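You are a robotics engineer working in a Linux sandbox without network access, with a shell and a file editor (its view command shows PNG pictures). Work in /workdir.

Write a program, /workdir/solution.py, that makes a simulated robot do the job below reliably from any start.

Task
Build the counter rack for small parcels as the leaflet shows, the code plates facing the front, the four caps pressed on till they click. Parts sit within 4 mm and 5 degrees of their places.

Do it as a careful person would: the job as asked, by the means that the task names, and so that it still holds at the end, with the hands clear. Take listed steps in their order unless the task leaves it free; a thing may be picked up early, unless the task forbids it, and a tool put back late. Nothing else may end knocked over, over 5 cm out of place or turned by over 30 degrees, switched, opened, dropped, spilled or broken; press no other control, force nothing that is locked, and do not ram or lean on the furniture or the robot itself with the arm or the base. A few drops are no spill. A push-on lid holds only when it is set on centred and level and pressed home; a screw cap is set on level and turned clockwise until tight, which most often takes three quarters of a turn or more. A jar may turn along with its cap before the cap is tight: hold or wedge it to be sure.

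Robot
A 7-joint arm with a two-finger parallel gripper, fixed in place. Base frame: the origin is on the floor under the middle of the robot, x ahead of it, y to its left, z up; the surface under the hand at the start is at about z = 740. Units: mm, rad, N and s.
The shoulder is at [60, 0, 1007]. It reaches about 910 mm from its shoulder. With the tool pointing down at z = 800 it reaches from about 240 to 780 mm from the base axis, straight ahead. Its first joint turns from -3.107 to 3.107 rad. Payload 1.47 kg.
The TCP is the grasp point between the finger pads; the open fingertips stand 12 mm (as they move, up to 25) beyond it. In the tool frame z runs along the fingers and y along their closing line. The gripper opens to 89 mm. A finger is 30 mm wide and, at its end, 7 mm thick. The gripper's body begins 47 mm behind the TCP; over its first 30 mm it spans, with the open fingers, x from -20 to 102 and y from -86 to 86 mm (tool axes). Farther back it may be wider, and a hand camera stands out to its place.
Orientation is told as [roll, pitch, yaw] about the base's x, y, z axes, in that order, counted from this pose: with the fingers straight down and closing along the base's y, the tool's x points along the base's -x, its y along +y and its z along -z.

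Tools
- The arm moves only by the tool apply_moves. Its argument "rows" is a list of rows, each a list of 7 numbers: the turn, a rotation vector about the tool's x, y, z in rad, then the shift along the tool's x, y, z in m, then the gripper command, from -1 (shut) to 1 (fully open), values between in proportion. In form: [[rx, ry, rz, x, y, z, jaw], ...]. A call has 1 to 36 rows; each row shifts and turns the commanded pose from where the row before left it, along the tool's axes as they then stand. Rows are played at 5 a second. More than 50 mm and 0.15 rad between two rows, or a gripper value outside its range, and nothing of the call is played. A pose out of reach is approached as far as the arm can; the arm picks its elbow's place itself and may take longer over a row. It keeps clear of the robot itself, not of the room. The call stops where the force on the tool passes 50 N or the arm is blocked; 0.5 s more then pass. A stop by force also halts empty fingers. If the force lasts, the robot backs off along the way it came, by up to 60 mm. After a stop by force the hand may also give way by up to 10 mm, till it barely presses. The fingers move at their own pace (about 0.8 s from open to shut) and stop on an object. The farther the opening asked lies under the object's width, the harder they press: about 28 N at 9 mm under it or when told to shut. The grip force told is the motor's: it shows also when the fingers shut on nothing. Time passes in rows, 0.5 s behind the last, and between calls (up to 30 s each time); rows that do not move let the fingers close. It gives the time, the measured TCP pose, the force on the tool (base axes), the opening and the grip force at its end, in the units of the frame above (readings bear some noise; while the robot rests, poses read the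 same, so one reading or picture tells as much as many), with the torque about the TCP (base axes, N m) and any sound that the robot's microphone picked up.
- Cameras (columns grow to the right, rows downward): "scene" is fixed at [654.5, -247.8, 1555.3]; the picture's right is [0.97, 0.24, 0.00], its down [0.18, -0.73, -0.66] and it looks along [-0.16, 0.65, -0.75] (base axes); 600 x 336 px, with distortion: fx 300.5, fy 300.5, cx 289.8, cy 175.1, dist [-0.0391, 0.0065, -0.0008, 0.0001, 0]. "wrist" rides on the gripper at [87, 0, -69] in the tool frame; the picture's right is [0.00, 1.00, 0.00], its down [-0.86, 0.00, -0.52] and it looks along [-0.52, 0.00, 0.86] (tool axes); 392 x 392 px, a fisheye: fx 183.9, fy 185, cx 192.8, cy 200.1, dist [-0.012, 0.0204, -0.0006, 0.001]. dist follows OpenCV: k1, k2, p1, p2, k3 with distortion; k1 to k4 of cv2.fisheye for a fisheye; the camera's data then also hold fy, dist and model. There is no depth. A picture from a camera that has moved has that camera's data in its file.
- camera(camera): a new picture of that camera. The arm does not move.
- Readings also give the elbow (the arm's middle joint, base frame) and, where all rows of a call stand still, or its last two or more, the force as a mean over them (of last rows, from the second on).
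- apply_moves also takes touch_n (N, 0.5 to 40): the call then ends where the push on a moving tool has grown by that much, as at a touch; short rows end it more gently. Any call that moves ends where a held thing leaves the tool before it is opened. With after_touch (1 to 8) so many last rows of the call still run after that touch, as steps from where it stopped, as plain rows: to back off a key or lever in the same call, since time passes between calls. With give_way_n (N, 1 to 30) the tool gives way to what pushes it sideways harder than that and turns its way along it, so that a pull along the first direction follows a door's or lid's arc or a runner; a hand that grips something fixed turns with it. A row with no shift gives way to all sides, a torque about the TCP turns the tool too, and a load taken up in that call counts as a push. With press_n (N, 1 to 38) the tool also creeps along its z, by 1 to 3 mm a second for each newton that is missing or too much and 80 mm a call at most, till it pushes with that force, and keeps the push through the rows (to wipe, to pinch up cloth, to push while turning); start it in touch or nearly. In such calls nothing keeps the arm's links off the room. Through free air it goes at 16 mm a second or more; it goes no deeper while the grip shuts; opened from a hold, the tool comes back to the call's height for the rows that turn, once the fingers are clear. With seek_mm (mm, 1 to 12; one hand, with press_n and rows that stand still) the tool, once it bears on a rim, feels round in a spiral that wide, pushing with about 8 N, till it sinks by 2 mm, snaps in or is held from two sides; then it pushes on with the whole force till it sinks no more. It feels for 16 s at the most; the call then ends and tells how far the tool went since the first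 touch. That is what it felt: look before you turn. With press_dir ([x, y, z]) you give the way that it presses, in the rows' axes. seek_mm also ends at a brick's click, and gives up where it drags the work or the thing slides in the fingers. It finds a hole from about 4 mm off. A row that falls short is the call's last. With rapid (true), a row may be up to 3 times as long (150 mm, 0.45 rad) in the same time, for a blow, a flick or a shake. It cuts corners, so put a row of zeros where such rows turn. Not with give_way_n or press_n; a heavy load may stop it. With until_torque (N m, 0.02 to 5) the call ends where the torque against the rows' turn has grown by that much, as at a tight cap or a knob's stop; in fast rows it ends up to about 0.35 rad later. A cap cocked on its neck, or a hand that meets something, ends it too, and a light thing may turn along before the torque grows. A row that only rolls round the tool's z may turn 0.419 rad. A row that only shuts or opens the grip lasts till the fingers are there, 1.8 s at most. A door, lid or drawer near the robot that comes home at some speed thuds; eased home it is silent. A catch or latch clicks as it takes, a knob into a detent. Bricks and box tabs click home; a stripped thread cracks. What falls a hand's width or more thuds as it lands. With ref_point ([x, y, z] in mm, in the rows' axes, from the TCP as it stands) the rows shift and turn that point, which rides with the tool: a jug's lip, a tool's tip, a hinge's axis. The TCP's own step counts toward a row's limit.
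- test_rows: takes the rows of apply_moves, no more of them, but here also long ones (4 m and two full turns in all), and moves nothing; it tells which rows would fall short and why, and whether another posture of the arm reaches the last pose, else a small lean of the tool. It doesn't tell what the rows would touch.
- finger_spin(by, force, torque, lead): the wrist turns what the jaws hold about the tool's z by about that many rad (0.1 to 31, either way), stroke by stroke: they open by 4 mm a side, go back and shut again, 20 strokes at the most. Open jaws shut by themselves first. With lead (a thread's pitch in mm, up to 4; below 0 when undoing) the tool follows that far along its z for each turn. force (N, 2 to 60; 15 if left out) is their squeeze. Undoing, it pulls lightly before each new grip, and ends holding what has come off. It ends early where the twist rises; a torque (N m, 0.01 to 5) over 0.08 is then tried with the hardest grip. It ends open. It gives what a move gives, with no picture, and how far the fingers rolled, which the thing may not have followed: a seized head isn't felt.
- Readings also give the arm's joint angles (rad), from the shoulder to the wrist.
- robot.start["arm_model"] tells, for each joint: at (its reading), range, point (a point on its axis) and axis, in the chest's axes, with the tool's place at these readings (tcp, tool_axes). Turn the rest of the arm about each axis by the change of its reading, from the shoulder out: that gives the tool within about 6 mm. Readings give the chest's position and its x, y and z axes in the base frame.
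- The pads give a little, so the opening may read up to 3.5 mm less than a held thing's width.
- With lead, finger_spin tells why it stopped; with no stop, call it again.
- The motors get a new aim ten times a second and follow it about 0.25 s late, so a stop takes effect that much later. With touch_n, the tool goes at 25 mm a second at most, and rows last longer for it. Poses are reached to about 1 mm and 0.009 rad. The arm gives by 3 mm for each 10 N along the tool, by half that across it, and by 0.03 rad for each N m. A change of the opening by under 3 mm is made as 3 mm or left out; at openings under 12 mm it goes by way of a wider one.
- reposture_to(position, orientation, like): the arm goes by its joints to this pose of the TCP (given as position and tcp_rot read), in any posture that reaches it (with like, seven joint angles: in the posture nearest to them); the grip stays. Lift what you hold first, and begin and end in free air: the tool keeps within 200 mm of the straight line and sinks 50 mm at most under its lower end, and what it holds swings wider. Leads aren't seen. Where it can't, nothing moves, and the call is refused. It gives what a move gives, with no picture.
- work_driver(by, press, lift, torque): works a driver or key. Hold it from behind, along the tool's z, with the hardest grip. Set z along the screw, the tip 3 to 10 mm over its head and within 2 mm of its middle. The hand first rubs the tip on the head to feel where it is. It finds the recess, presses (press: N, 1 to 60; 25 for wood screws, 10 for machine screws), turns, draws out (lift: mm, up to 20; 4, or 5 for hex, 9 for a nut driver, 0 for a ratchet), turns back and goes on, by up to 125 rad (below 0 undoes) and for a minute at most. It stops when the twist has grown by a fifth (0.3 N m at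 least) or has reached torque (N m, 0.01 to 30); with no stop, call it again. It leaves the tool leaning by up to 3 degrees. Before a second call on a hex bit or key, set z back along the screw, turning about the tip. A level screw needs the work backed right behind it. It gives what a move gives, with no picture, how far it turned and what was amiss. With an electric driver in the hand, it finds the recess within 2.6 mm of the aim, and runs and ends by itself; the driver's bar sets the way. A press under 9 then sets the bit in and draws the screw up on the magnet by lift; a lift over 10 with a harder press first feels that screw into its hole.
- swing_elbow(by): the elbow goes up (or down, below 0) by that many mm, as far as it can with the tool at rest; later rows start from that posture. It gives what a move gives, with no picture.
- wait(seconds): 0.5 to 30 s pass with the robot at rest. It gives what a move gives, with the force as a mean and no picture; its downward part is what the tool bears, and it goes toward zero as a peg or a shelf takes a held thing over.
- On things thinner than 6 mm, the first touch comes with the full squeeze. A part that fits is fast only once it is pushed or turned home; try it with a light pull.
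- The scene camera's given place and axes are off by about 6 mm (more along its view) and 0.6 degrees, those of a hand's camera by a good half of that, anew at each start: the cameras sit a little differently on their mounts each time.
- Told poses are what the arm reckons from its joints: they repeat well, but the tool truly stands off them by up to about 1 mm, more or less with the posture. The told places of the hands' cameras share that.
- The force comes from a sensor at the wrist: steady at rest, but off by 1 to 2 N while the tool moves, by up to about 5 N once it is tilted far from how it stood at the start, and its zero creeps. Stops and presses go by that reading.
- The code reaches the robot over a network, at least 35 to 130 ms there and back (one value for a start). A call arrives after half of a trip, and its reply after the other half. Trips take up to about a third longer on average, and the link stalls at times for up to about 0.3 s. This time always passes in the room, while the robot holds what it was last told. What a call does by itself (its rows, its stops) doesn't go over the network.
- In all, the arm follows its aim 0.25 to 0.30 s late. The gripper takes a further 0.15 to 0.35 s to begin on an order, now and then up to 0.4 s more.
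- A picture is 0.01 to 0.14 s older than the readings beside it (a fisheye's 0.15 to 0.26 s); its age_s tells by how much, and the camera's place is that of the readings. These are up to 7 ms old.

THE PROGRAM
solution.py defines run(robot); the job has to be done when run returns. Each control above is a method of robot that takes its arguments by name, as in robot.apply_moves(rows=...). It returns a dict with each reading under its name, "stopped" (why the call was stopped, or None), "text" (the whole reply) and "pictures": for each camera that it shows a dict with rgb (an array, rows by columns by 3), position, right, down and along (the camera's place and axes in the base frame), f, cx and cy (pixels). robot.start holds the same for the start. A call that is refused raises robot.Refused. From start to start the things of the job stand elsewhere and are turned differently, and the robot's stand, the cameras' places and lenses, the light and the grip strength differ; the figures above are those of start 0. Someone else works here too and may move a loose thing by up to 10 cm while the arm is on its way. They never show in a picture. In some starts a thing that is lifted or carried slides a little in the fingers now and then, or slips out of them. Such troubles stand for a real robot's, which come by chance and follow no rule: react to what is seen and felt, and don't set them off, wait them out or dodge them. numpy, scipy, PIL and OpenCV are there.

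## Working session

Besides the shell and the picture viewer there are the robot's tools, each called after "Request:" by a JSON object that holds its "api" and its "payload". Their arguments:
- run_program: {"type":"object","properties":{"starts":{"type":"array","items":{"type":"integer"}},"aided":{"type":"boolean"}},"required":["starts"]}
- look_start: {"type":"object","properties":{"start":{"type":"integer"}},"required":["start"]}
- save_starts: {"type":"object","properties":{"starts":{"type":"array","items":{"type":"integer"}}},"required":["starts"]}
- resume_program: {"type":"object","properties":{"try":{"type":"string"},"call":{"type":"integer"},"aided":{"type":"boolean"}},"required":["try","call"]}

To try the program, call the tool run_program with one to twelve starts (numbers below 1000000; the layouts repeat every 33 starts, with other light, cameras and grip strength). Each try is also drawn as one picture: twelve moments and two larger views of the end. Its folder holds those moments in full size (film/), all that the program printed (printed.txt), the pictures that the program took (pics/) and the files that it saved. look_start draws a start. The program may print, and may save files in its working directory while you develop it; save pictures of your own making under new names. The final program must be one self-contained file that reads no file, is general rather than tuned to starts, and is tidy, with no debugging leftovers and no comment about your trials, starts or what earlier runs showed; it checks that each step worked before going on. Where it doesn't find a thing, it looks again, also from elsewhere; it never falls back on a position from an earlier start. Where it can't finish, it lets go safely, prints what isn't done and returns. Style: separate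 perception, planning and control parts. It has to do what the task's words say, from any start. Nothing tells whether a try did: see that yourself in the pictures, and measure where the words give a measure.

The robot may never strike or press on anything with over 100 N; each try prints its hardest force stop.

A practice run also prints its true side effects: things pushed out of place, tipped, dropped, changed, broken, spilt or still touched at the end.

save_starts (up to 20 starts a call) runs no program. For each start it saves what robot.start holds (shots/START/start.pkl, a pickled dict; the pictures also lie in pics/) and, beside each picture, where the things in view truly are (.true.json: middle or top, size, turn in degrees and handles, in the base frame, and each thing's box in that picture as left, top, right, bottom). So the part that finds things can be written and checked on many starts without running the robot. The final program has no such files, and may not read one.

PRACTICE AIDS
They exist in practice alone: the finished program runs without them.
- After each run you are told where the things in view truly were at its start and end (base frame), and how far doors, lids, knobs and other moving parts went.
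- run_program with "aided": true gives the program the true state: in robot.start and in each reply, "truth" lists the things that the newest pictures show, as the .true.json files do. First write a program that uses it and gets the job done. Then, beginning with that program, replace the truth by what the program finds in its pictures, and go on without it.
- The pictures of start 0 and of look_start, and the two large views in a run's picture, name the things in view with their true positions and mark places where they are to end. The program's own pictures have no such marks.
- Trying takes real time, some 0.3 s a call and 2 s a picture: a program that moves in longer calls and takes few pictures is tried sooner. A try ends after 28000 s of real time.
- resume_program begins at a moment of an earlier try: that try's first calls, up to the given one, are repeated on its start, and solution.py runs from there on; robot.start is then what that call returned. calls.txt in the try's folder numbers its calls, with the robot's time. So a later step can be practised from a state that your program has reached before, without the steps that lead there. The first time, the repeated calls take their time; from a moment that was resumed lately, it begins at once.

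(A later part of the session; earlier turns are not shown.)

```bash
cd /workdir; cat src/35* src/40* src/45*
```

```text
class Freedom:
    """How far some bodies, as one, may be from where they are thought to be: six spreads about a pivot in the first."""

    def __init__(self, bodies, spread, pivot=np.eye(4)):
        self.bodies, self.spread = bodies, np.array(spread, float)
        self.frame, self.twist = bodies[0].pose @ pivot, np.zeros(6)
        self.pivots = {body: inverse(body.pose) @ self.frame for body in bodies}

    def chain(self, body):
        """The matrix that turns a twist at the pivot into a twist of that body."""
        rotation, position = self.pivots[body][:3, :3], self.pivots[body][:3, 3]
        return np.block([[rotation, np.cross(position, rotation.T).T], [0 * rotation, rotation]])

    def move(self, step):
        self.twist = self.twist + step
        for body, pivot in self.pivots.items():
            body.pose = nudged(self.frame, self.twist) @ inverse(pivot)

    def outlines(self, view, scene):
        scene = self.bodies + [body for body in scene if body not in self.pivots]
        return [outline for outline in (Outline(view, body, scene) for body in self.bodies) if len(outline)]


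def sweep(views, scene, freedom):
    """Tries a grid of poses over the body's freest axes and keeps the one that meets most edges."""
    window, tables, slopes, weights = 16, [], [], []
    for view in views:
        for outline in freedom.outlines(view, scene):
            outline.match(1.5)
            slopes.append(outline.linearise()[1] @ freedom.chain(outline.body))
            tables.append((outline.responses(window)[1] / 0.12).clip(0, 1))
            weights.append(outline.weight)
    if not tables:
        return
    table, slope, weight = (np.concatenate(a).astype(np.float32) for a in (tables, slopes, weights))
    motion = np.sqrt(weight @ slope ** 2 / weight.sum()) * 2.5 * freedom.spread
    finest = max(9, int(np.cbrt(1e7 / len(table)) / 2))
    counts = np.where(motion >= np.sort(motion)[-3], np.minimum(np.floor(motion / 0.6), finest), 0).astype(int)
    shares = np.stack(np.meshgrid(*(np.arange(-n, n + 1) / max(n, 1) for n in counts)), -1).reshape(-1, 6)
    twists = (shares * 2.5 * freedom.spread).astype(np.float32)
    blur = max(0.8, 0.9 * (motion / np.maximum(counts, 1))[counts > 0].max(initial=0))
    table = cv2.GaussianBlur(table * weight[:, None], (0, 0), blur, sigmaY=0.01)
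    table[:, [0, -1]] = 0
    columns = np.rint(2 * twists @ slope.T + table.shape[1] // 2).astype(np.int32).clip(0, table.shape[1] - 1)
    scores = table[np.arange(len(table)), columns].sum(1)
    freedom.move(twists[(scores - 0.2 * (shares ** 2).sum(1)).argmax()])


def fit(views, scene, freedoms, mount_spread=1e-6, windows=(3.0, 2.0, 1.5)):
    """Moves the bodies, and the camera within its slack, until their edges lie on the pictures' edges.

    Returns, for each freedom, the share of its edges that the pictures confirm.
    """
    first_view = 6 * len(freedoms)
    spread = np.concatenate([f.spread for f in freedoms] + [ARM_SLACK] * len(views) + [np.zeros(6) + mount_spread])
    mount, start = views[0].mount, views[0].mount.copy()
    for window in windows:
        outlines = [(i, k, outline) for i, freedom in enumerate(freedoms) for k, view in enumerate(views)
                    for outline in freedom.outlines(view, scene)]
        for _ in range(3):
            state = np.concatenate([f.twist for f in freedoms] + [v.slack for v in views] + [mount - start])
            normal, pull = np.eye(len(spread)), -state / spread
            for i, k, outline in outlines:
                outline.match(window)
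                miss, by_body, by_camera = outline.linearise()
                slope = np.c_[by_body @ freedoms[i].chain(outline.body), by_camera * (not outline.body.held), by_camera]
                index = np.r_[6 * i:6 * i + 6, first_view + 6 * k:first_view + 6 * k + 6, -6:0]
                slope *= spread[index]
                weight = outline.weight * outline.strength / (1 + (miss / (0.35 * window)) ** 2) ** 2 / PIXEL_NOISE ** 2
                normal[np.ix_(index, index)] += slope.T @ (slope * weight[:, None])
                pull[index] -= slope.T @ (miss * weight)
            steps = (np.linalg.solve(normal, pull) * spread).reshape(-1, 6)
            for freedom, step in zip(freedoms, steps):
                freedom.move(step)
            for view, step in zip(views, steps[len(freedoms):]):
                view.slack += step
            mount += steps[-1]
    evidence = np.zeros((len(freedoms), 2))
    for i, _, outline in outlines:
        evidence[i] += outline.agreement()
    for view in views:
        view.slack = np.zeros(6)
    return evidence[:, 0] / (evidence[:, 1] + 2)


def refine(views, scene, bodies, spread, pivot=np.eye(4)):
    """Fits some bodies, as one, from some way off; returns the share of their edges that the pictures confirm."""
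    freedom = Freedom(bodies, spread, pivot)
    sweep(views, scene, freedom)
    return fit(views, scene, [freedom])[0]


def calibrate(views, scene, body):
    """Finds how the camera sits on its mount from views of one body on the table."""
    others = [other for other in scene if other is not body]
    for view in views:
        seen = Body(body.kind, body.pose)
        if refine([view], others, [seen], (6, 6, 4, 0.007, 0.007, 0.015)) > 0.4:
            view.slack = twist_between(view.told, body.pose @ inverse(seen.pose) @ view.camera) - view.mount
    fit(views, scene, [Freedom([body], (10, 10, 0.1, 1e-4, 1e-4, 0.03))], MOUNT_SPREAD, (3.0, 2.0, 1.5, 1.5))


def colour_miss(view, scene, body):
    """How far the picture's colours over a body are from the body's own, whatever the brightness."""
    points = apply(body.pose, body.shape.skin)
    _, expected, owner = view.render([body, *scene, view.hand], points)
    ratio = np.log((view.sample(view.project(points)) + 15) / (expected + 15))[owner == 0]
    return np.abs(ratio - np.median(ratio)).mean() if len(ratio) else np.inf


# ======================================================================================
# Perception: the search for things on the table by their colour and outline
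# ======================================================================================

PALETTE = (TABLE, LILAC, WHITE, RED, BLUE, YELLOW, GREEN, PURPLE, BROWN, CREAM, DARK)
MAP_CORNER, MAP_SIZE = np.array([-150.0, -750.0]), np.array([1200.0, 1800.0])


def colour_shares(image):
    """How much each pixel looks like each colour of the palette, with the table as the grey card."""
    green = (image[..., 1] > 1.1 * image[..., ::2].max(-1)) & (image[..., 1] > 45)
    if green.sum() > 2000:
        image = image * np.array(TABLE, np.float32) / np.median(image[green], axis=0)
    palette = np.array(PALETTE, np.float32)
    square, along = (image ** 2).sum(-1, keepdims=True), image @ palette.T
    darkest = np.where([colour in (RED, BLUE, YELLOW, BROWN, DARK) for colour in PALETTE], 0.45, 0.7)
    scale = np.clip(along / (palette ** 2).sum(1), darkest.astype(np.float32), 1.25)
    miss = (square - 2 * scale * along + scale ** 2 * (palette ** 2).sum(1)) / (square + 900)
    likeness = (1 + miss / 0.05 ** 2) ** -3
    return likeness / (likeness.sum(-1, keepdims=True) + 1e-3)


class TopMap:
    """Several views laid out as the table seen from above."""

    CELL = 4.0

    def __init__(self, views, table=None):
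        self.views = views
        columns, rows = (np.arange(0, size, self.CELL) for size in MAP_SIZE)
        self.grid = np.stack(np.meshgrid(columns, rows, [0.0]), -1)[:, :, 0] + np.r_[MAP_CORNER, 0]
        self.shares = [colour_shares(view.image) for view in views]
        self.weights = [self.weight_of(view) for view in views]
        self.table = self.find_table() if table is None else table

    def weight_of(self, view):
        points = self.grid[::3, ::3] + Z * (TABLE_Z + 15)
        hidden = view.render([view.hand], points.reshape(-1, 3))[2].reshape(points.shape[:2]) >= 0
        clear = cv2.erode((view.shows(view.project(points)) & ~hidden).astype(np.float32), np.ones((3, 3)))
        weight = clear * (400 / np.linalg.norm(points - view.camera[:3, 3], axis=-1)) ** 4
        return cv2.resize(weight.astype(np.float32), self.grid.shape[1::-1])

    def layer(self, colour, heights):
        """The share of a colour over each cell, as a mean over the heights and the views."""
        total = np.zeros(self.grid.shape[:2], np.float32)
        for view, shares, weight in zip(self.views, self.shares, self.weights):
            image, seen = shares[..., PALETTE.index(WHITE if colour == STEEL else colour)].copy(), weight > 0
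            for height in heights:
                total[seen] += weight[seen] * view.sample(view.project(self.grid[seen] + Z * height), image)
        return total / (len(heights) * (sum(self.weights) + 0.01))

    def find_table(self):
        green = cv2.morphologyEx((self.layer(TABLE, [TABLE_Z]) > 0.5).astype(np.uint8), cv2.MORPH_OPEN, np.ones((3, 3)))
        _, labels, stats, _ = cv2.connectedComponentsWithStats(cv2.dilate(green, np.ones((9, 9))))
        table = np.zeros_like(green)
        if len(stats) > 1:
            cells = cv2.findNonZero(green * (labels == 1 + stats[1:, cv2.CC_STAT_AREA].argmax()))
            cv2.fillConvexPoly(table, cv2.boxPoints(cv2.minAreaRect(cells)).astype(np.int32), 1)
        return table

    def footprint(self, corners, origin, size):
        """The share of each cell that lies under the blocks, in a grid of that origin and size."""
        fine = np.zeros(4 * np.array(size), np.uint8)
        for points in corners:
            pixels = np.rint((points[:, :2] - origin) * 4 / self.CELL + 1.5).astype(np.int32)
            cv2.fillConvexPoly(fine, cv2.convexHull(pixels), 1)
        return cv2.resize(fine.astype(np.float32), size[::-1], interpolation=cv2.INTER_AREA)

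    def kernel(self, corners, rim):
        """Positive on the blocks' footprint and negative on a rim round it."""
        half = int(np.linalg.norm(corners[..., :2], axis=-1).max() / self.CELL) + 5
        inside = self.footprint(corners, -half * self.CELL, (2 * half + 1,) * 2)
        ring = cv2.dilate(inside, np.ones((9, 9))) - cv2.dilate(inside, np.ones((3, 3)))
        return inside / inside.sum() - rim * ring / ring.sum()

    def candidates(self, kind, rest, count, taken):
        """The likeliest (score, pose) of a thing that lies as in `rest`, away from the bodies in `taken`."""
        free = self.table.astype(np.float32)
        for body in taken:
            free *= 1 - self.footprint(apply(body.pose, body.shape.corners), MAP_CORNER, free.shape)
        colours = sorted({colour for _, colour in kind.stencil})
        groups = [apply(rest, [corners for corners, own in kind.stencil if own == colour]) for colour in colours]
        radius = max(np.linalg.norm(corners[..., :2], axis=-1).max() for corners in groups)
        yaws = np.arange(0, 2 * np.pi if len(colours) > 1 else np.pi, min(0.26, 8 / radius))
        scores = np.zeros((len(yaws), *free.shape), np.float32)
        for colour, corners in zip(colours, groups):
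            low, high = corners[..., 2].min(), corners[..., 2].max()
            layer = self.layer(colour, low + (high - low) * np.array([0.15, 0.5, 0.85])) * free / len(colours)
            for score, yaw in zip(scores, yaws):
                kernel = self.kernel(corners @ turn(Z * yaw).T, rim=len(colours) == 1)
                score += cv2.filter2D(layer, -1, kernel, borderType=cv2.BORDER_CONSTANT)
        best, found = scores.max(0), []
        while len(found) < count and best.max() > 0.1:
            row, column = np.unravel_index(best.argmax(), best.shape)
            x, y, _ = self.grid[row, column]
            found.append((best[row, column], flat_pose(x, y, 0, yaws[scores[:, row, column].argmax()]) @ rest))
            cv2.circle(best, (int(column), int(row)), int(np.clip(0.3 * radius, 20, 40) / self.CELL), 0, -1)
        return found


# ======================================================================================
# Perception: where everything is
# ======================================================================================

ON_TABLE = flat_pose(0, 0, TABLE_Z)
HALF_TURN = flat_pose(0, 0, 0, np.pi)
STANDING = (1.5, 1.5, 0.5, 0.001, 0.001, 0.008)
SETTLED = (0.3, 0.3, 0.3, 0.001, 0.001, 0.002)
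SEATED = (1.0, 1.0, 0.7, 0.008, 0.008, 0.008)
IN_SLOT = (1.5, 1.5, 0.4, 0.015, 0.015, 0.015)
GRIPPED = (0.8, 0.3, 0.8, 0.003, 0.005, 0.003)
SLID = (3.0, 0.3, 3.0, 0.003, 0.05, 0.003)
GOOD_SHARE = 0.45


def rough(kind):
    """The spread of a thing on the table that is known only from afar."""
    if kind is PANEL:
        return 4.0, 4.0, 5.0, 0.06, 0.06, 0.025
    return 4.0, 4.0, 0.2, 0.001, 0.001, np.clip(5 / np.linalg.norm(kind.shape.high[:2]), 0.025, 0.3)


def nearest_views(views, body, count=2):
    """The views that show the body largest."""
    def size(view):
        points = apply(body.pose, body.shape.edge_points[::5])
        seen = view.shows(view.project(points)) & (view.render([view.hand], points)[2] < 0)
        return seen.mean() / np.linalg.norm(body.middle - view.camera[:3, 3])
    return sorted(views, key=size, reverse=True)[:count]


def refine_held(view, scene, part, pivot):
    """Fits the held part where it was, unless the picture clearly shows that it slid; returns its share."""
    fits, before = [], part.pose
    for spread, handicap in ((GRIPPED, 0.0), (SLID, 0.07)):
        part.pose = before
        share = refine([view], scene, [part], spread, pivot)
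        fits.append((share - handicap, share, part.pose))
    _, share, part.pose = max(fits, key=lambda entry: entry[0])
    return share


class Scene:
    """The bodies on the table, as far as the pictures have shown them."""

    def __init__(self):
        self.bodies, self.table = [], None

    def of(self, kind):
        return [body for body in self.bodies if body.kind is kind]

    def without(self, *bodies):
        return [body for body in self.bodies if body not in bodies]

    def load(self, carrier):
        return [body for body in self.bodies if body.carrier is carrier]

    def loose(self):
        """The parts that lie on their own."""
        return [body for body in self.load(None) if body.kind in KIT and not body.held]

    def move(self, body, at):
        """Puts a body, with all that it carries, at a pose."""
        for part in self.load(body):
            part.pose = at @ inverse(body.pose) @ part.pose
        body.pose = at

    def track(self, views, body, spread):
        """Fits a body with its load near where it was; returns whether the pictures show it there."""
        before = body.pose
        confirmed = refine(views, self.bodies, [body] + self.load(body), spread) >= GOOD_SHARE
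        if not confirmed:
            self.move(body, before)
        return confirmed

    def judge(self, views, kind, at):
        """The share and the bodies of a thing, with what it comes with, fitted near that pose."""
        body = Body(kind, at)
        bodies = [body] + [Body(part, at @ place, carrier=body) for part, place in CONTENTS.get(kind, [])]
        views = nearest_views(views, body)
        if kind is PANEL:
            refine(views, self.bodies, bodies, rough(kind))
        return refine(views, self.bodies, bodies, rough(kind)), bodies

    def find(self, top, kind, wanted=1):
        """Adds up to so many things of a kind from the map; returns how many it found."""
        rest = shifted(ON_TABLE, Z * 10) if kind is PANEL else ON_TABLE
        turns = {BASE: (0, np.pi), FRONT_BEAM: (0, np.pi), REAR_BEAM: (0, np.pi), STAND: (0, np.pi / 2)}.get(kind, (0,))
        judged, found = [], []
        for score, start in top.candidates(kind, rest, 2 * wanted + 1, self.bodies):
            for angle in turns:
                share, bodies = self.judge(top.views, kind, start @ flat_pose(0, 0, 0, angle))
                judged.append((share + score, share, bodies))
            if wanted == 1 and max(entry[1] for entry in judged) > 0.6:
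                break
        for _, share, bodies in sorted(judged, key=lambda entry: -entry[0]):
            if share > 0.35 and len(found) < wanted and all(gap(bodies[0].pose, at)[0] > 20 for at in found):
                found.append(bodies[0].pose)
                self.bodies += bodies
        return len(found)

    def find_again(self, top, body):
        """Finds a known holder with its load, where it was or where it has been moved; returns whether it did."""
        before = body.pose
        starts = [min((at @ flat_pose(0, 0, 0, k * np.pi / 2) for k in range(4)), key=lambda at: gap(at, before)[1])
                  for _, at in top.candidates(body.kind, ON_TABLE, 3, self.without(body, *self.load(body)))]
        for start in [before] + starts:
            self.move(body, start)
            if self.track(nearest_views(top.views, body), body, rough(body.kind)):
                return True
        self.move(body, before)
        return False

    def find_holders(self, top):
        """Finds the base, the leaflet, the tray and the stand; returns the kinds that were not seen."""
        self.bodies = self.without(*self.loose())
        return [kind for kind in HOLDERS
                if not (self.find_again(top, self.of(kind)[0]) if self.of(kind) else self.find(top, kind))]

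    def find_parts(self, top):
        """Finds the parts that are neither in a holder nor in the hand."""
        self.bodies = self.without(*self.loose())
        for kind, count in KIT.items():
            if len(self.of(kind)) < count:
                self.find(top, kind, count - len(self.of(kind)))

    def read_plates(self, view, tray):
        """Adds the plates in the tray's pockets, each with the colour and the facing that the picture shows."""
        plates = []
        for x, y in TRAY_POCKETS:
            options = [Body(kind, tray.pose @ flat_pose(x, y, TRAY_DECK, yaw), carrier=tray)
                       for kind in (GREEN_PLATE, PURPLE_PLATE) for yaw in (0, np.pi)]
            plates.append(min(options, key=lambda plate: colour_miss(view, self.bodies, plate)))
        if plates[0].kind is not plates[1].kind:
            self.bodies += plates
        return plates[0].kind is not plates[1].kind
```

```bash
cd /workdir; cat src/50* src/55* src/60* src/65* src/70*
```

```text
# ======================================================================================
# Planning: the arm's reach
# ======================================================================================


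class Kinematics:
    """The arm's joints for tool poses, with the elbow up and in the arm's upright plane."""

    FREE = [0, 1, 3, 4, 5, 6]

    def __init__(self, start):
        model = start["arm_model"]
        chest = pose(start["chest position"], np.array(start["chest axes"]).T)
        self.rest, self.limits = np.array(model["at"]), np.array(model["range"])
        self.points = apply(chest, model["point"])
        self.axes = unit(np.array(model["axis"]) @ chest[:3, :3].T)
        self.tool = chest @ pose(model["tcp"], Rotation.from_matrix(np.array(model["tool_axes"]).T).as_matrix())
        self.shoulder = self.points[1]
        self.span = np.linalg.norm(self.points[[3, 4]] - self.points[[1, 3]], axis=1).sum()

    def forward(self, joints):
        """Tool poses, joint points and joint axes for rows of joint angles."""
        count = len(joints)
        frame = np.tile(np.eye(4), (count, 1, 1))
        points, axes = np.zeros((2, count, 7, 3))
        for i, (point, axis) in enumerate(zip(self.points, self.axes)):
            points[:, i], axes[:, i] = frame[:, :3] @ np.r_[point, 1], frame[:, :3, :3] @ axis
            step = np.tile(np.eye(4), (count, 1, 1))
            step[:, :3, :3] = turn(np.outer(joints[:, i] - self.rest[i], axis))
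            step[:, :3, 3] = point - step[:, :3, :3] @ point
            frame = frame @ step
        return frame @ self.tool, points, axes

    def bearing(self, tool):
        return np.arctan2(tool[..., 1, 3] - self.shoulder[1], tool[..., 0, 3] - self.shoulder[0])

    def solve(self, tools):
        """Joint angles, joint points and the reach to spare (below 0: out of reach) for each pose."""
        tools = np.asarray(tools)
        joints = np.tile([0, 0.3, 0, 1.6, 0, 1.2, 0], (len(tools), 1))
        joints[:, 0] = self.bearing(tools)
        joints[:, 6] = joints[:, 0] - np.arctan2(-tools[:, 0, 1], tools[:, 1, 1]) - np.pi
        for _ in range(30):
            reached, points, axes = self.forward(joints)
            miss = np.c_[(tools - reached)[:, :3, 3] / 300,
                         turn_vector(tools[:, :3, :3] @ reached[:, :3, :3].transpose(0, 2, 1))]
            if np.abs(miss).max() < 1e-4:
                break
            slopes = np.concatenate([np.cross(axes, reached[:, None, :3, 3] - points) / 300, axes], 2)[:, self.FREE]
            normal = slopes @ slopes.transpose(0, 2, 1) + 1e-3 * np.eye(6)
            step = np.linalg.solve(normal, slopes @ miss[..., None])[..., 0]
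            joints[:, self.FREE] += step * np.minimum(1, 0.4 / (np.abs(step).max(1, keepdims=True) + 1e-9))
            joints[:, 3] = joints[:, 3].clip(0.45)
        joints[:, 6] = (joints[:, 6] + np.pi) % (2 * np.pi) - np.pi
        spare = self.span - np.linalg.norm(points[:, 4] - self.shoulder, axis=1)
        allowed = ((joints > self.limits[:, 0] + 0.04) & (joints < self.limits[:, 1] - 0.04)).all(1)
        return joints, points, np.where(allowed & (np.abs(miss).max(1) < 2e-3), spare, -1.0)

# ======================================================================================
# Planning: the leaflet's steps
# ======================================================================================


class Step:
    """One part of the rack: its seat in the base's frame, and the steps whose parts carry it.

    `entry` is how far above its seat the part first meets what guides it.
    """

    def __init__(self, kind, seat, entry, supports=()):
        self.kind, self.seat, self.entry, self.supports = kind, pose(seat), entry, supports
        self.part, self.symmetry = None, np.eye(4)

    def target(self, base):
        """The seat in the base frame, carried along with its supports as they truly stand."""
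        seat = base.pose @ self.seat
        if not self.supports:
            return seat
        ought, stand = [], []
        for step in self.supports:
            low, high = step.kind.shape.low, step.kind.shape.high
            anchors = [(x, y, high[2]) for x in (low[0], high[0]) for y in (low[1], high[1])]
            ought += list(apply(base.pose @ step.seat, anchors))
            stand += list(apply(step.part.pose @ inverse(step.symmetry), anchors))
        ought, stand = np.array(ought), np.array(stand)
        a, b = ((points - points.mean(0)) @ [1, 1j, 0] for points in (ought, stand))
        return flat_pose(*stand.mean(0), np.angle(np.vdot(a, b))) @ shifted(seat, -ought.mean(0))


def leaflet_steps():
    beam_z = DECK + COLLAR_TOP
    shelf_z, top_z = beam_z + LEDGE_TOP, DECK + POST_LENGTH
    lower = [Step(GREEN_PLATE, (0, BASE_POCKET_Y, DECK), 10)]
    lower += [Step(DIVIDER, (x, 0, DECK), SLOT_TOP - DECK) for x in LOWER_SLOTS]
    posts = {(i, j): Step(POST, (i * POST_X, j * POST_Y, DECK), SOCKET_TOP - DECK) for i, j in CORNERS}
    front_posts, rear_posts = ([posts[i, j] for i in (-1, 1)] for j in (-1, 1))
    front = Step(FRONT_BEAM, (0, -POST_Y, beam_z), top_z - beam_z, front_posts)
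    rear = Step(REAR_BEAM, (0, POST_Y, beam_z), top_z - beam_z, rear_posts)
    rear.seat = rear.seat @ HALF_TURN
    panel = Step(PANEL, (0, 0, shelf_z), BEAM_HEIGHT - LEDGE_TOP, [front, rear])
    upper = [Step(PURPLE_PLATE, (0, BEAM_POCKET_Y - POST_Y, beam_z + POCKET_FLOOR), POCKET_TOP - POCKET_FLOOR, [front])]
    upper += [Step(DIVIDER, (x, 0, shelf_z + PANEL_DECK), PANEL_HEIGHT - PANEL_DECK, [panel]) for x in UPPER_SLOTS]
    back = Step(WIRE_BACK, (0, POST_Y, beam_z + BEAM_HEIGHT), top_z - beam_z - BEAM_HEIGHT, rear_posts)
    caps = [Step(CAP, (i * POST_X, j * POST_Y, top_z - CAP_DEPTH), CAP_DEPTH, [posts[i, j]]) for i, j in CORNERS]
    return [*lower, *posts.values(), rear, front, panel, *upper, back, *caps]


# ======================================================================================
# Planning: grasps and routes
# ======================================================================================


class Relief:
    """The height of the highest thing over each spot, with everything widened by a margin."""

    CELL = 2.0

    def __init__(self, bodies, margin, floor=TABLE_Z):
        self.top = np.full((MAP_SIZE[::-1] / self.CELL).astype(int), floor, np.float32)
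        blocks = [corners for body in bodies if not body.held for corners in apply(body.pose, body.shape.corners)]
        for corners in sorted(blocks, key=lambda corners: corners[:, 2].max()):
            cells = np.rint((corners[:, :2] - MAP_CORNER) / self.CELL).astype(np.int32)
            cv2.fillConvexPoly(self.top, cv2.convexHull(cells), max(floor, corners[:, 2].max()))
        size = 2 * int(margin / self.CELL) + 1
        self.top = cv2.dilate(self.top, cv2.getStructuringElement(cv2.MORPH_ELLIPSE, (size, size)))

    def clearance(self, tools, points=np.zeros((1, 3))):
        """The least height over the relief of points that ride on each of the tool poses."""
        tools = np.reshape(tools, (-1, 4, 4)).astype(np.float32)
        x, y, z = (tools[:, :3, :3] @ points.T.astype(np.float32) + tools[:, :3, 3:]).transpose(1, 0, 2)
        columns = np.rint((x - MAP_CORNER[0]) / self.CELL).astype(int).clip(0, self.top.shape[1] - 1)
        rows = np.rint((y - MAP_CORNER[1]) / self.CELL).astype(int).clip(0, self.top.shape[0] - 1)
        return float((z - self.top[rows, columns]).min())

    def lifted(self, tool, points, room):
        """The tool pose raised, if need be, until the points have that much room under them."""
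        return shifted(tool, Z * max(0.0, room - self.clearance(tool, points)))


class Grasp:
    """One way to hold a part: a grip, taken so deep, from one side, with the hand tilted along the pads."""

    def __init__(self, grip, depth, flip, tilt):
        self.grip, self.depth, self.tilt = grip, depth, tilt
        self.pads = grip.at @ flat_pose(0, 0, -depth / 2, flip) @ pose(rotation=turn(Y * tilt) @ FINGERS_DOWN)
        beyond = (depth / 2 - 15 * abs(np.sin(tilt))) / np.cos(tilt)
        self.tool = self.pads @ pose(Z * (beyond - fingertip_reach(0)))
        self.opening = self.release = self.symmetry = None

    def between_pads(self, held):
        """A part's pose in the tool frame, centred and squared up as the flat pads leave it."""
        meant = inverse(self.tool) @ self.pads
        return nudged(meant, twist_between(meant, held @ self.pads) * [1, 0, 1, 0, 1, 0]) @ inverse(self.pads)

    def fouls(self, shape):
        """Whether the hand, behind its fingers, would meet the part."""
        skin = hand_shape(30).skin
        points = apply(self.tool, skin[skin[:, 2] < -35])
        return ((points > shape.low - 6) & (points < shape.high + 6)).all(1).any()

    def withdrawn(self, at, room):
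        """The tool drawn back along its fingers from a part at that pose, till they are clear of its top."""
        return at @ self.tool @ pose(-Z * (self.depth + room) / np.cos(self.tilt))


class Planner:
    """Chooses grasps and routes that are within reach and keep clear of the scene."""

    TILTS = np.radians([0, 10, -10, 20, -20, 30, -30, 40, -40, 50, -50])
    HOVER = 45.0

    def __init__(self, kinematics):
        self.kinematics = kinematics

    def strain(self, tools):
        """A cost for each pose that grows towards the arm's limits, and is infinite beyond them."""
        tools = np.asarray(tools)
        joints, _, spare = self.kinematics.solve(tools.reshape(-1, 4, 4))
        roll = np.abs(joints[:, 6])
        cost = (30 - spare).clip(0) / 20 + 3 * (roll - 2.2).clip(0)
        return np.where((spare > 4) & (roll < 2.75), cost, np.inf).reshape(tools.shape[:-2])

    @staticmethod
    def widest_opening(grasp, at, relief):
        """How far the fingers can open round a part at that pose and still come and go; None: not at all."""
        way = [between(at @ grasp.tool, grasp.withdrawn(at, 25), share) for share in (0, 0.25, 0.5, 1)]
        for room in (22, 15, 9):
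            opening = round(grasp.grip.width + room)
            if relief.clearance(way, hand_shape(opening).skin) > 1:
                return opening
        return None

    @staticmethod
    def rise(part, at, bodies):
        """How far over that pose the part is clear of everything."""
        return max(14.0, 6 - Relief([body for body in bodies if body is not part], 8).clearance(at, part.shape.skin))

    def grasp(self, part, grips, goal, bodies):
        """The cost and the best grasp to take the part to the goal, in any turn that leaves it the same."""
        tight = Relief([body for body in bodies if body is not part], 2)
        lift, rise = shifted(part.pose, Z * (self.rise(part, part.pose, bodies) + 4)), self.rise(part, goal, bodies)
        goals = [goal @ symmetry for symmetry in part.kind.symmetries]
        grasps = [Grasp(grip, depth, flip, tilt) for grip in grips for depth in grip.depths
                  for flip in (0, np.pi) for tilt in self.TILTS]
        grasps = [grasp for grasp in grasps if not grasp.fouls(part.shape)]
        taking = self.strain([[part.pose @ g.tool, lift @ g.tool, g.withdrawn(part.pose, self.HOVER)] for g in grasps])
        setting = self.strain([[[at @ g.tool, shifted(at, Z * rise) @ g.tool] for at in goals] for g in grasps])
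        own = np.array([3 * abs(g.tilt) + (g.grip.depths[0] - g.depth) / 10
                        + np.linalg.norm(g.grip.at[:2, 3]) / 30 for g in grasps])
        swing = np.array([[abs(self.state(at @ g.tool)[3] - self.state(part.pose @ g.tool)[3]) for at in goals]
                          for g in grasps])
        costs = (own + taking.max(1))[:, None] + setting.max(2) + 0.15 * swing
        best = np.inf, None
        for i, j in zip(*np.unravel_index(costs.argsort(None), costs.shape)):
            if costs[i, j] >= best[0]:
                break
            grasp = copy.copy(grasps[i])
            grasp.opening = self.widest_opening(grasp, part.pose, tight)
            grasp.release = grasp.opening and self.widest_opening(grasp, goals[j], tight)
            if grasp.release:
                grasp.symmetry = part.kind.symmetries[j]
                cost = costs[i, j] + (22 + grasp.grip.width - grasp.opening) / 12
                best = min(best, (cost, grasp), key=lambda entry: entry[0])
        return best

    def state(self, tool):
        """Bearing, radius and height about the shoulder; the hand's yaw from that bearing, its pitch and roll."""
        bearing = self.kinematics.bearing(tool)
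        yaw, pitch, roll = Rotation.from_matrix(tool[:3, :3] @ FINGERS_DOWN).as_euler("ZYX")
        radius = np.linalg.norm((tool[:3, 3] - self.kinematics.shoulder)[:2])
        return np.array([bearing, radius, tool[2, 3], (yaw - bearing) % (2 * np.pi), pitch, roll])

    def tools(self, states):
        bearing, radius, height, yaw, pitch, roll = np.atleast_2d(states).T
        tools = np.tile(np.eye(4), (len(bearing), 1, 1))
        tools[:, :3, :3] = Rotation.from_euler("ZYX", np.c_[yaw + bearing, pitch, roll]).as_matrix() @ FINGERS_DOWN
        tools[:, :3, 3] = np.c_[radius * np.cos(bearing), radius * np.sin(bearing), height]
        tools[:, :2, 3] += self.kinematics.shoulder[:2]
        return tools

    @staticmethod
    def length(a, b):
        """The way between two states in mm, a turn counting as the way made in the same time."""
        step = b - a
        shift = np.linalg.norm([step[0] * max(a[1], b[1]), step[1], step[2]])
        return max(shift, 300 * np.linalg.norm([step[0] + step[3], step[4], step[5]]))

    def leg(self, a, b, step):
        return self.tools(np.linspace(a, b, int(self.length(a, b) / step) + 2))

    def passable(self, a, b, relief, points, room):
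        """Whether a leg is in reach and clear; a plumb leg is as clear as its lower end."""
        plumb = np.allclose(np.delete(a, 2), np.delete(b, 2))
        if not plumb and relief.clearance(self.leg(a, b, 16), points) < room:
            return False
        joints, links, spare = self.kinematics.solve(self.leg(a, b, 60))
        forearm = np.linspace(links[:, 3], links[:, 4], 6).reshape(-1, 3)
        return spare.min() > 2 and np.abs(joints[:, 6]).max() < 2.95 and relief.clearance(np.eye(4), forearm) > 60

    def route(self, start, goal, bodies, points):
        """Legs of tool poses from start to goal for a hand made of these points, or None."""
        ends = self.state(start), self.state(goal)
        vias = [[np.r_[end[0], end[1] - inward, height, end[3:]] for inward in (0, 50, 110, 180, 260)
                 for height in [end[2], end[2] + 15] + [h for h in range(860, 1160, 35) if h > end[2] + 20]
                 if inward == 0 or end[1] - inward > 300] for end in ends]
        pairs = sorted(itertools.product(*(range(len(v)) for v in vias)), key=lambda pair: sum(
            self.length(a, b) for a, b in itertools.pairwise([ends[0], vias[0][pair[0]], vias[1][pair[1]], ends[1]])))
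        for margin in (24, 12, 4):
            relief = Relief(bodies, margin, TABLE_Z + 2.2 * margin)
            room = 0.6 * margin

            @functools.cache
            def usable(side, index):
                via = vias[side][index]
                return (relief.clearance(self.tools(via), points) >= room
                        and self.passable(ends[side], via, relief, points, room))

            for i, j in pairs:
                if usable(0, i) and usable(1, j) and self.passable(vias[0][i], vias[1][j], relief, points, room):
                    corners = [ends[0], vias[0][i], vias[1][j], ends[1]]
                    return [list(self.leg(a, b, 16 + margin)[1:]) for a, b in itertools.pairwise(corners)
                            if self.length(a, b) > 0.1]
        return None



# ======================================================================================
# Planning: room on the table
# ======================================================================================


class Layout:
    """Decides whether the base and the loose parts can stay where they are, and where else they can go."""

    FARTHEST_POST, NEAREST_POST = 706.0, 280.0

    def __init__(self, planner, scene):
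        self.planner, self.scene = planner, scene

    def radii(self, points):
        return np.linalg.norm(points[..., :2] - self.planner.kinematics.shoulder[:2], axis=-1)

    def room(self, bodies):
        """A function that tells how far points are from the bodies and from the table's edge."""
        step = int(TopMap.CELL / Relief.CELL)
        free = (Relief(bodies, 0).top[::step, ::step] <= TABLE_Z) & (self.scene.table > 0)
        distance = cv2.distanceTransform(free.astype(np.uint8), cv2.DIST_L2, 5) * TopMap.CELL

        def at(points):
            cells = np.rint((points[..., :2] - MAP_CORNER) / TopMap.CELL).astype(int)
            return distance[cells[..., 1].clip(0, free.shape[0] - 1), cells[..., 0].clip(0, free.shape[1] - 1)]
        return at

    def base_place(self, base):
        """The nearest pose for the base with all its posts in easy reach, and the parts that lie in its way."""
        posts = np.array([(i * POST_X, j * POST_Y, 0) for i, j in CORNERS])

        def in_reach(at, margin):
            radii = self.radii(apply(at, posts))
            return radii.max() < self.FARTHEST_POST - margin and radii.min() > self.NEAREST_POST + margin

        if in_reach(base.pose, 0):
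            return base.pose, []
        loose, foot = self.scene.loose(), base.shape.skin[base.shape.skin[:, 2] == 0]
        room = self.room(self.scene.without(base, *self.scene.load(base), *loose))
        spare = min(10, room(apply(base.pose, foot)).min())
        options = []
        for shift in itertools.product(range(-140, 141, 7), range(-140, 141, 7), [0]):
            at = shifted(base.pose, shift)
            if in_reach(at, 10) and room(apply(at, foot)).min() >= spare:
                local = [apply(inverse(at), apply(part.pose, part.shape.skin))[:, :2] for part in loose]
                blocking = [part for part, points in zip(loose, local)
                            if (np.abs(points) < base.shape.high[:2] + 8).all(1).any()]
                options.append((np.linalg.norm(shift) + 60 * len(blocking), at, blocking))
        return min(options, key=lambda option: option[0])[1:] if options else (base.pose, [])

    def turns(self, steps, base, at):
        """For each loose part, its seat and the bodies that will stand about when its turn comes."""
        bodies, turns = self.scene.without(base) + [Body(BASE, at)], {}
        spare = [body for body in bodies if body.carrier is not base]
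        for step in steps:
            part = next((body for body in spare if body.kind is step.kind), None)
            if step.part is None and part is not None:
                if part.carrier is None:
                    turns[part] = at @ step.seat, bodies
                spare.remove(part)
                bodies = [body for body in bodies if body is not part] + [Body(step.kind, at @ step.seat)]
        return turns

    def awkward(self, part, seat, later):
        return self.planner.grasp(part, part.kind.grips, seat, later)[1] is None

    def free_place(self, part, seat, later):
        """A pose on the table that the part can be taken to now, and to its seat from later; None: there is none."""
        others = [body for body in later if body is not part]
        room = self.room(others + self.scene.without(part))
        spots = np.stack(np.meshgrid(*(np.arange(low, low + size, 20) for low, size in zip(MAP_CORNER, MAP_SIZE)), [0]), -1)
        spots = spots.reshape(-1, 3)
        spots = spots[(room(spots) > 25) & (self.radii(spots) > 300) & (self.radii(spots) < 700)]
        options = []
        for yaw in np.arange(-6, 6) * np.pi / 6 + yaw_of(part.pose):
            spare = room(spots[:, None] + part.shape.skin[::3] @ turn(Z * yaw).T).min(1)
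            costs = np.linalg.norm(spots[:, :2] - part.pose[:2, 3], axis=1) / 20 - np.minimum(spare, 50)
            costs += np.abs(self.radii(spots) - 480) / 10 + 4 * abs(yaw - yaw_of(part.pose))
            options += [(cost, flat_pose(x, y, TABLE_Z, yaw)) for cost, (x, y, _) in zip(costs[spare > 14], spots[spare > 14])]
        tried = []
        for _, at in sorted(options, key=lambda option: option[0]):
            if len(tried) < 15 and all(np.dot(gap(at, other), (1 / 50, 1.5)) > 1 for other in tried):
                tried.append(at)
                if (self.planner.grasp(part, part.kind.grips + part.kind.handles, at, self.scene.bodies)[1]
                        and not self.awkward(Body(part.kind, at), seat, others)):
                    return at
        return None


# ======================================================================================
# Control: the arm and the hand
# ======================================================================================


class Arm:
    """Moves the tool through poses and takes pictures, all in the frame of the wrist camera."""

    def __init__(self, robot):
        self.robot = robot
        self.reading = robot.start
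        self.mount = np.zeros(6)
        self.offsets = []
        self.heard = ""
        self.jaw = self.opening
        self.view_of(robot.start["pictures"]["wrist"])
        self.aim = self.tool

    @property
    def offset(self):
        """From the arm's own reckoning to the one that goes with its pictures."""
        return np.median(self.offsets[-9:], axis=0)

    @property
    def tool(self):
        rotation = Rotation.from_euler("xyz", self.reading["tcp_rot"]).as_matrix() @ FINGERS_DOWN
        return pose(self.reading["position"] + self.offset, rotation)

    @property
    def opening(self):
        return self.reading["grip_width"]

    @property
    def force(self):
        return np.array(self.reading.get("mean force", self.reading["force"]))

    def view_of(self, picture):
        view = View(picture, self.opening, self.mount)
        self.offsets.append(view.tool[:3, 3] - self.reading["position"])
        return view

    def look(self):
        before = self.offset
        view = self.view_of(self.robot.camera(camera="wrist")["pictures"]["wrist"])
        self.aim = shifted(self.aim, self.offset - before)
        return view

    def note(self, reply):
        self.reading = reply
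        self.heard += " " + str(reply.get("heard", ""))
        return reply["stopped"]

    def reposture(self, tool, joints):
        orientation = Rotation.from_matrix(tool[:3, :3] @ FINGERS_DOWN).as_euler("xyz")
        stopped = self.note(self.robot.reposture_to(position=(tool[:3, 3] - self.offset).tolist(),
                                                    orientation=orientation.tolist(), like=joints.tolist()))
        self.aim = self.tool if stopped else tool
        return stopped

    def follow(self, tools, step=45.0, rest=1, **options):
        """Goes through the poses, at most `step` mm a row; returns why it stopped, or None."""
        path = [self.aim]
        for tool in tools:
            start = path[-1]
            distance, angle = gap(start, tool)
            count = int(np.ceil(max(distance / step, angle / 0.14, 1e-6)))
            path += [between(start, tool, (k + 1) / count) for k in range(count)]
        path += [path[-1]] * rest
        for first in range(0, len(path) - 1, 36):
            leg = path[first:first + 37]
            twists = [twist_between(a, b) for a, b in zip(leg, leg[1:])]
            jaw = float(np.clip(2 * self.jaw / MAX_OPENING - 1, -1, 1))
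            rows = [[*twist[3:].tolist(), *(twist[:3] / 1000).tolist(), jaw] for twist in twists]
            stopped = self.note(self.robot.apply_moves(rows=rows, **options))
            if stopped or "out of reach" in self.reading["text"]:
                self.aim = self.tool
                return stopped or "out of reach"
            self.aim = between(leg[-1], self.tool, 0.4 if np.linalg.norm(self.force) < 2 else 0)
        return None

    def set_jaw(self, opening):
        self.jaw = opening
        self.follow([], rest=5)
```

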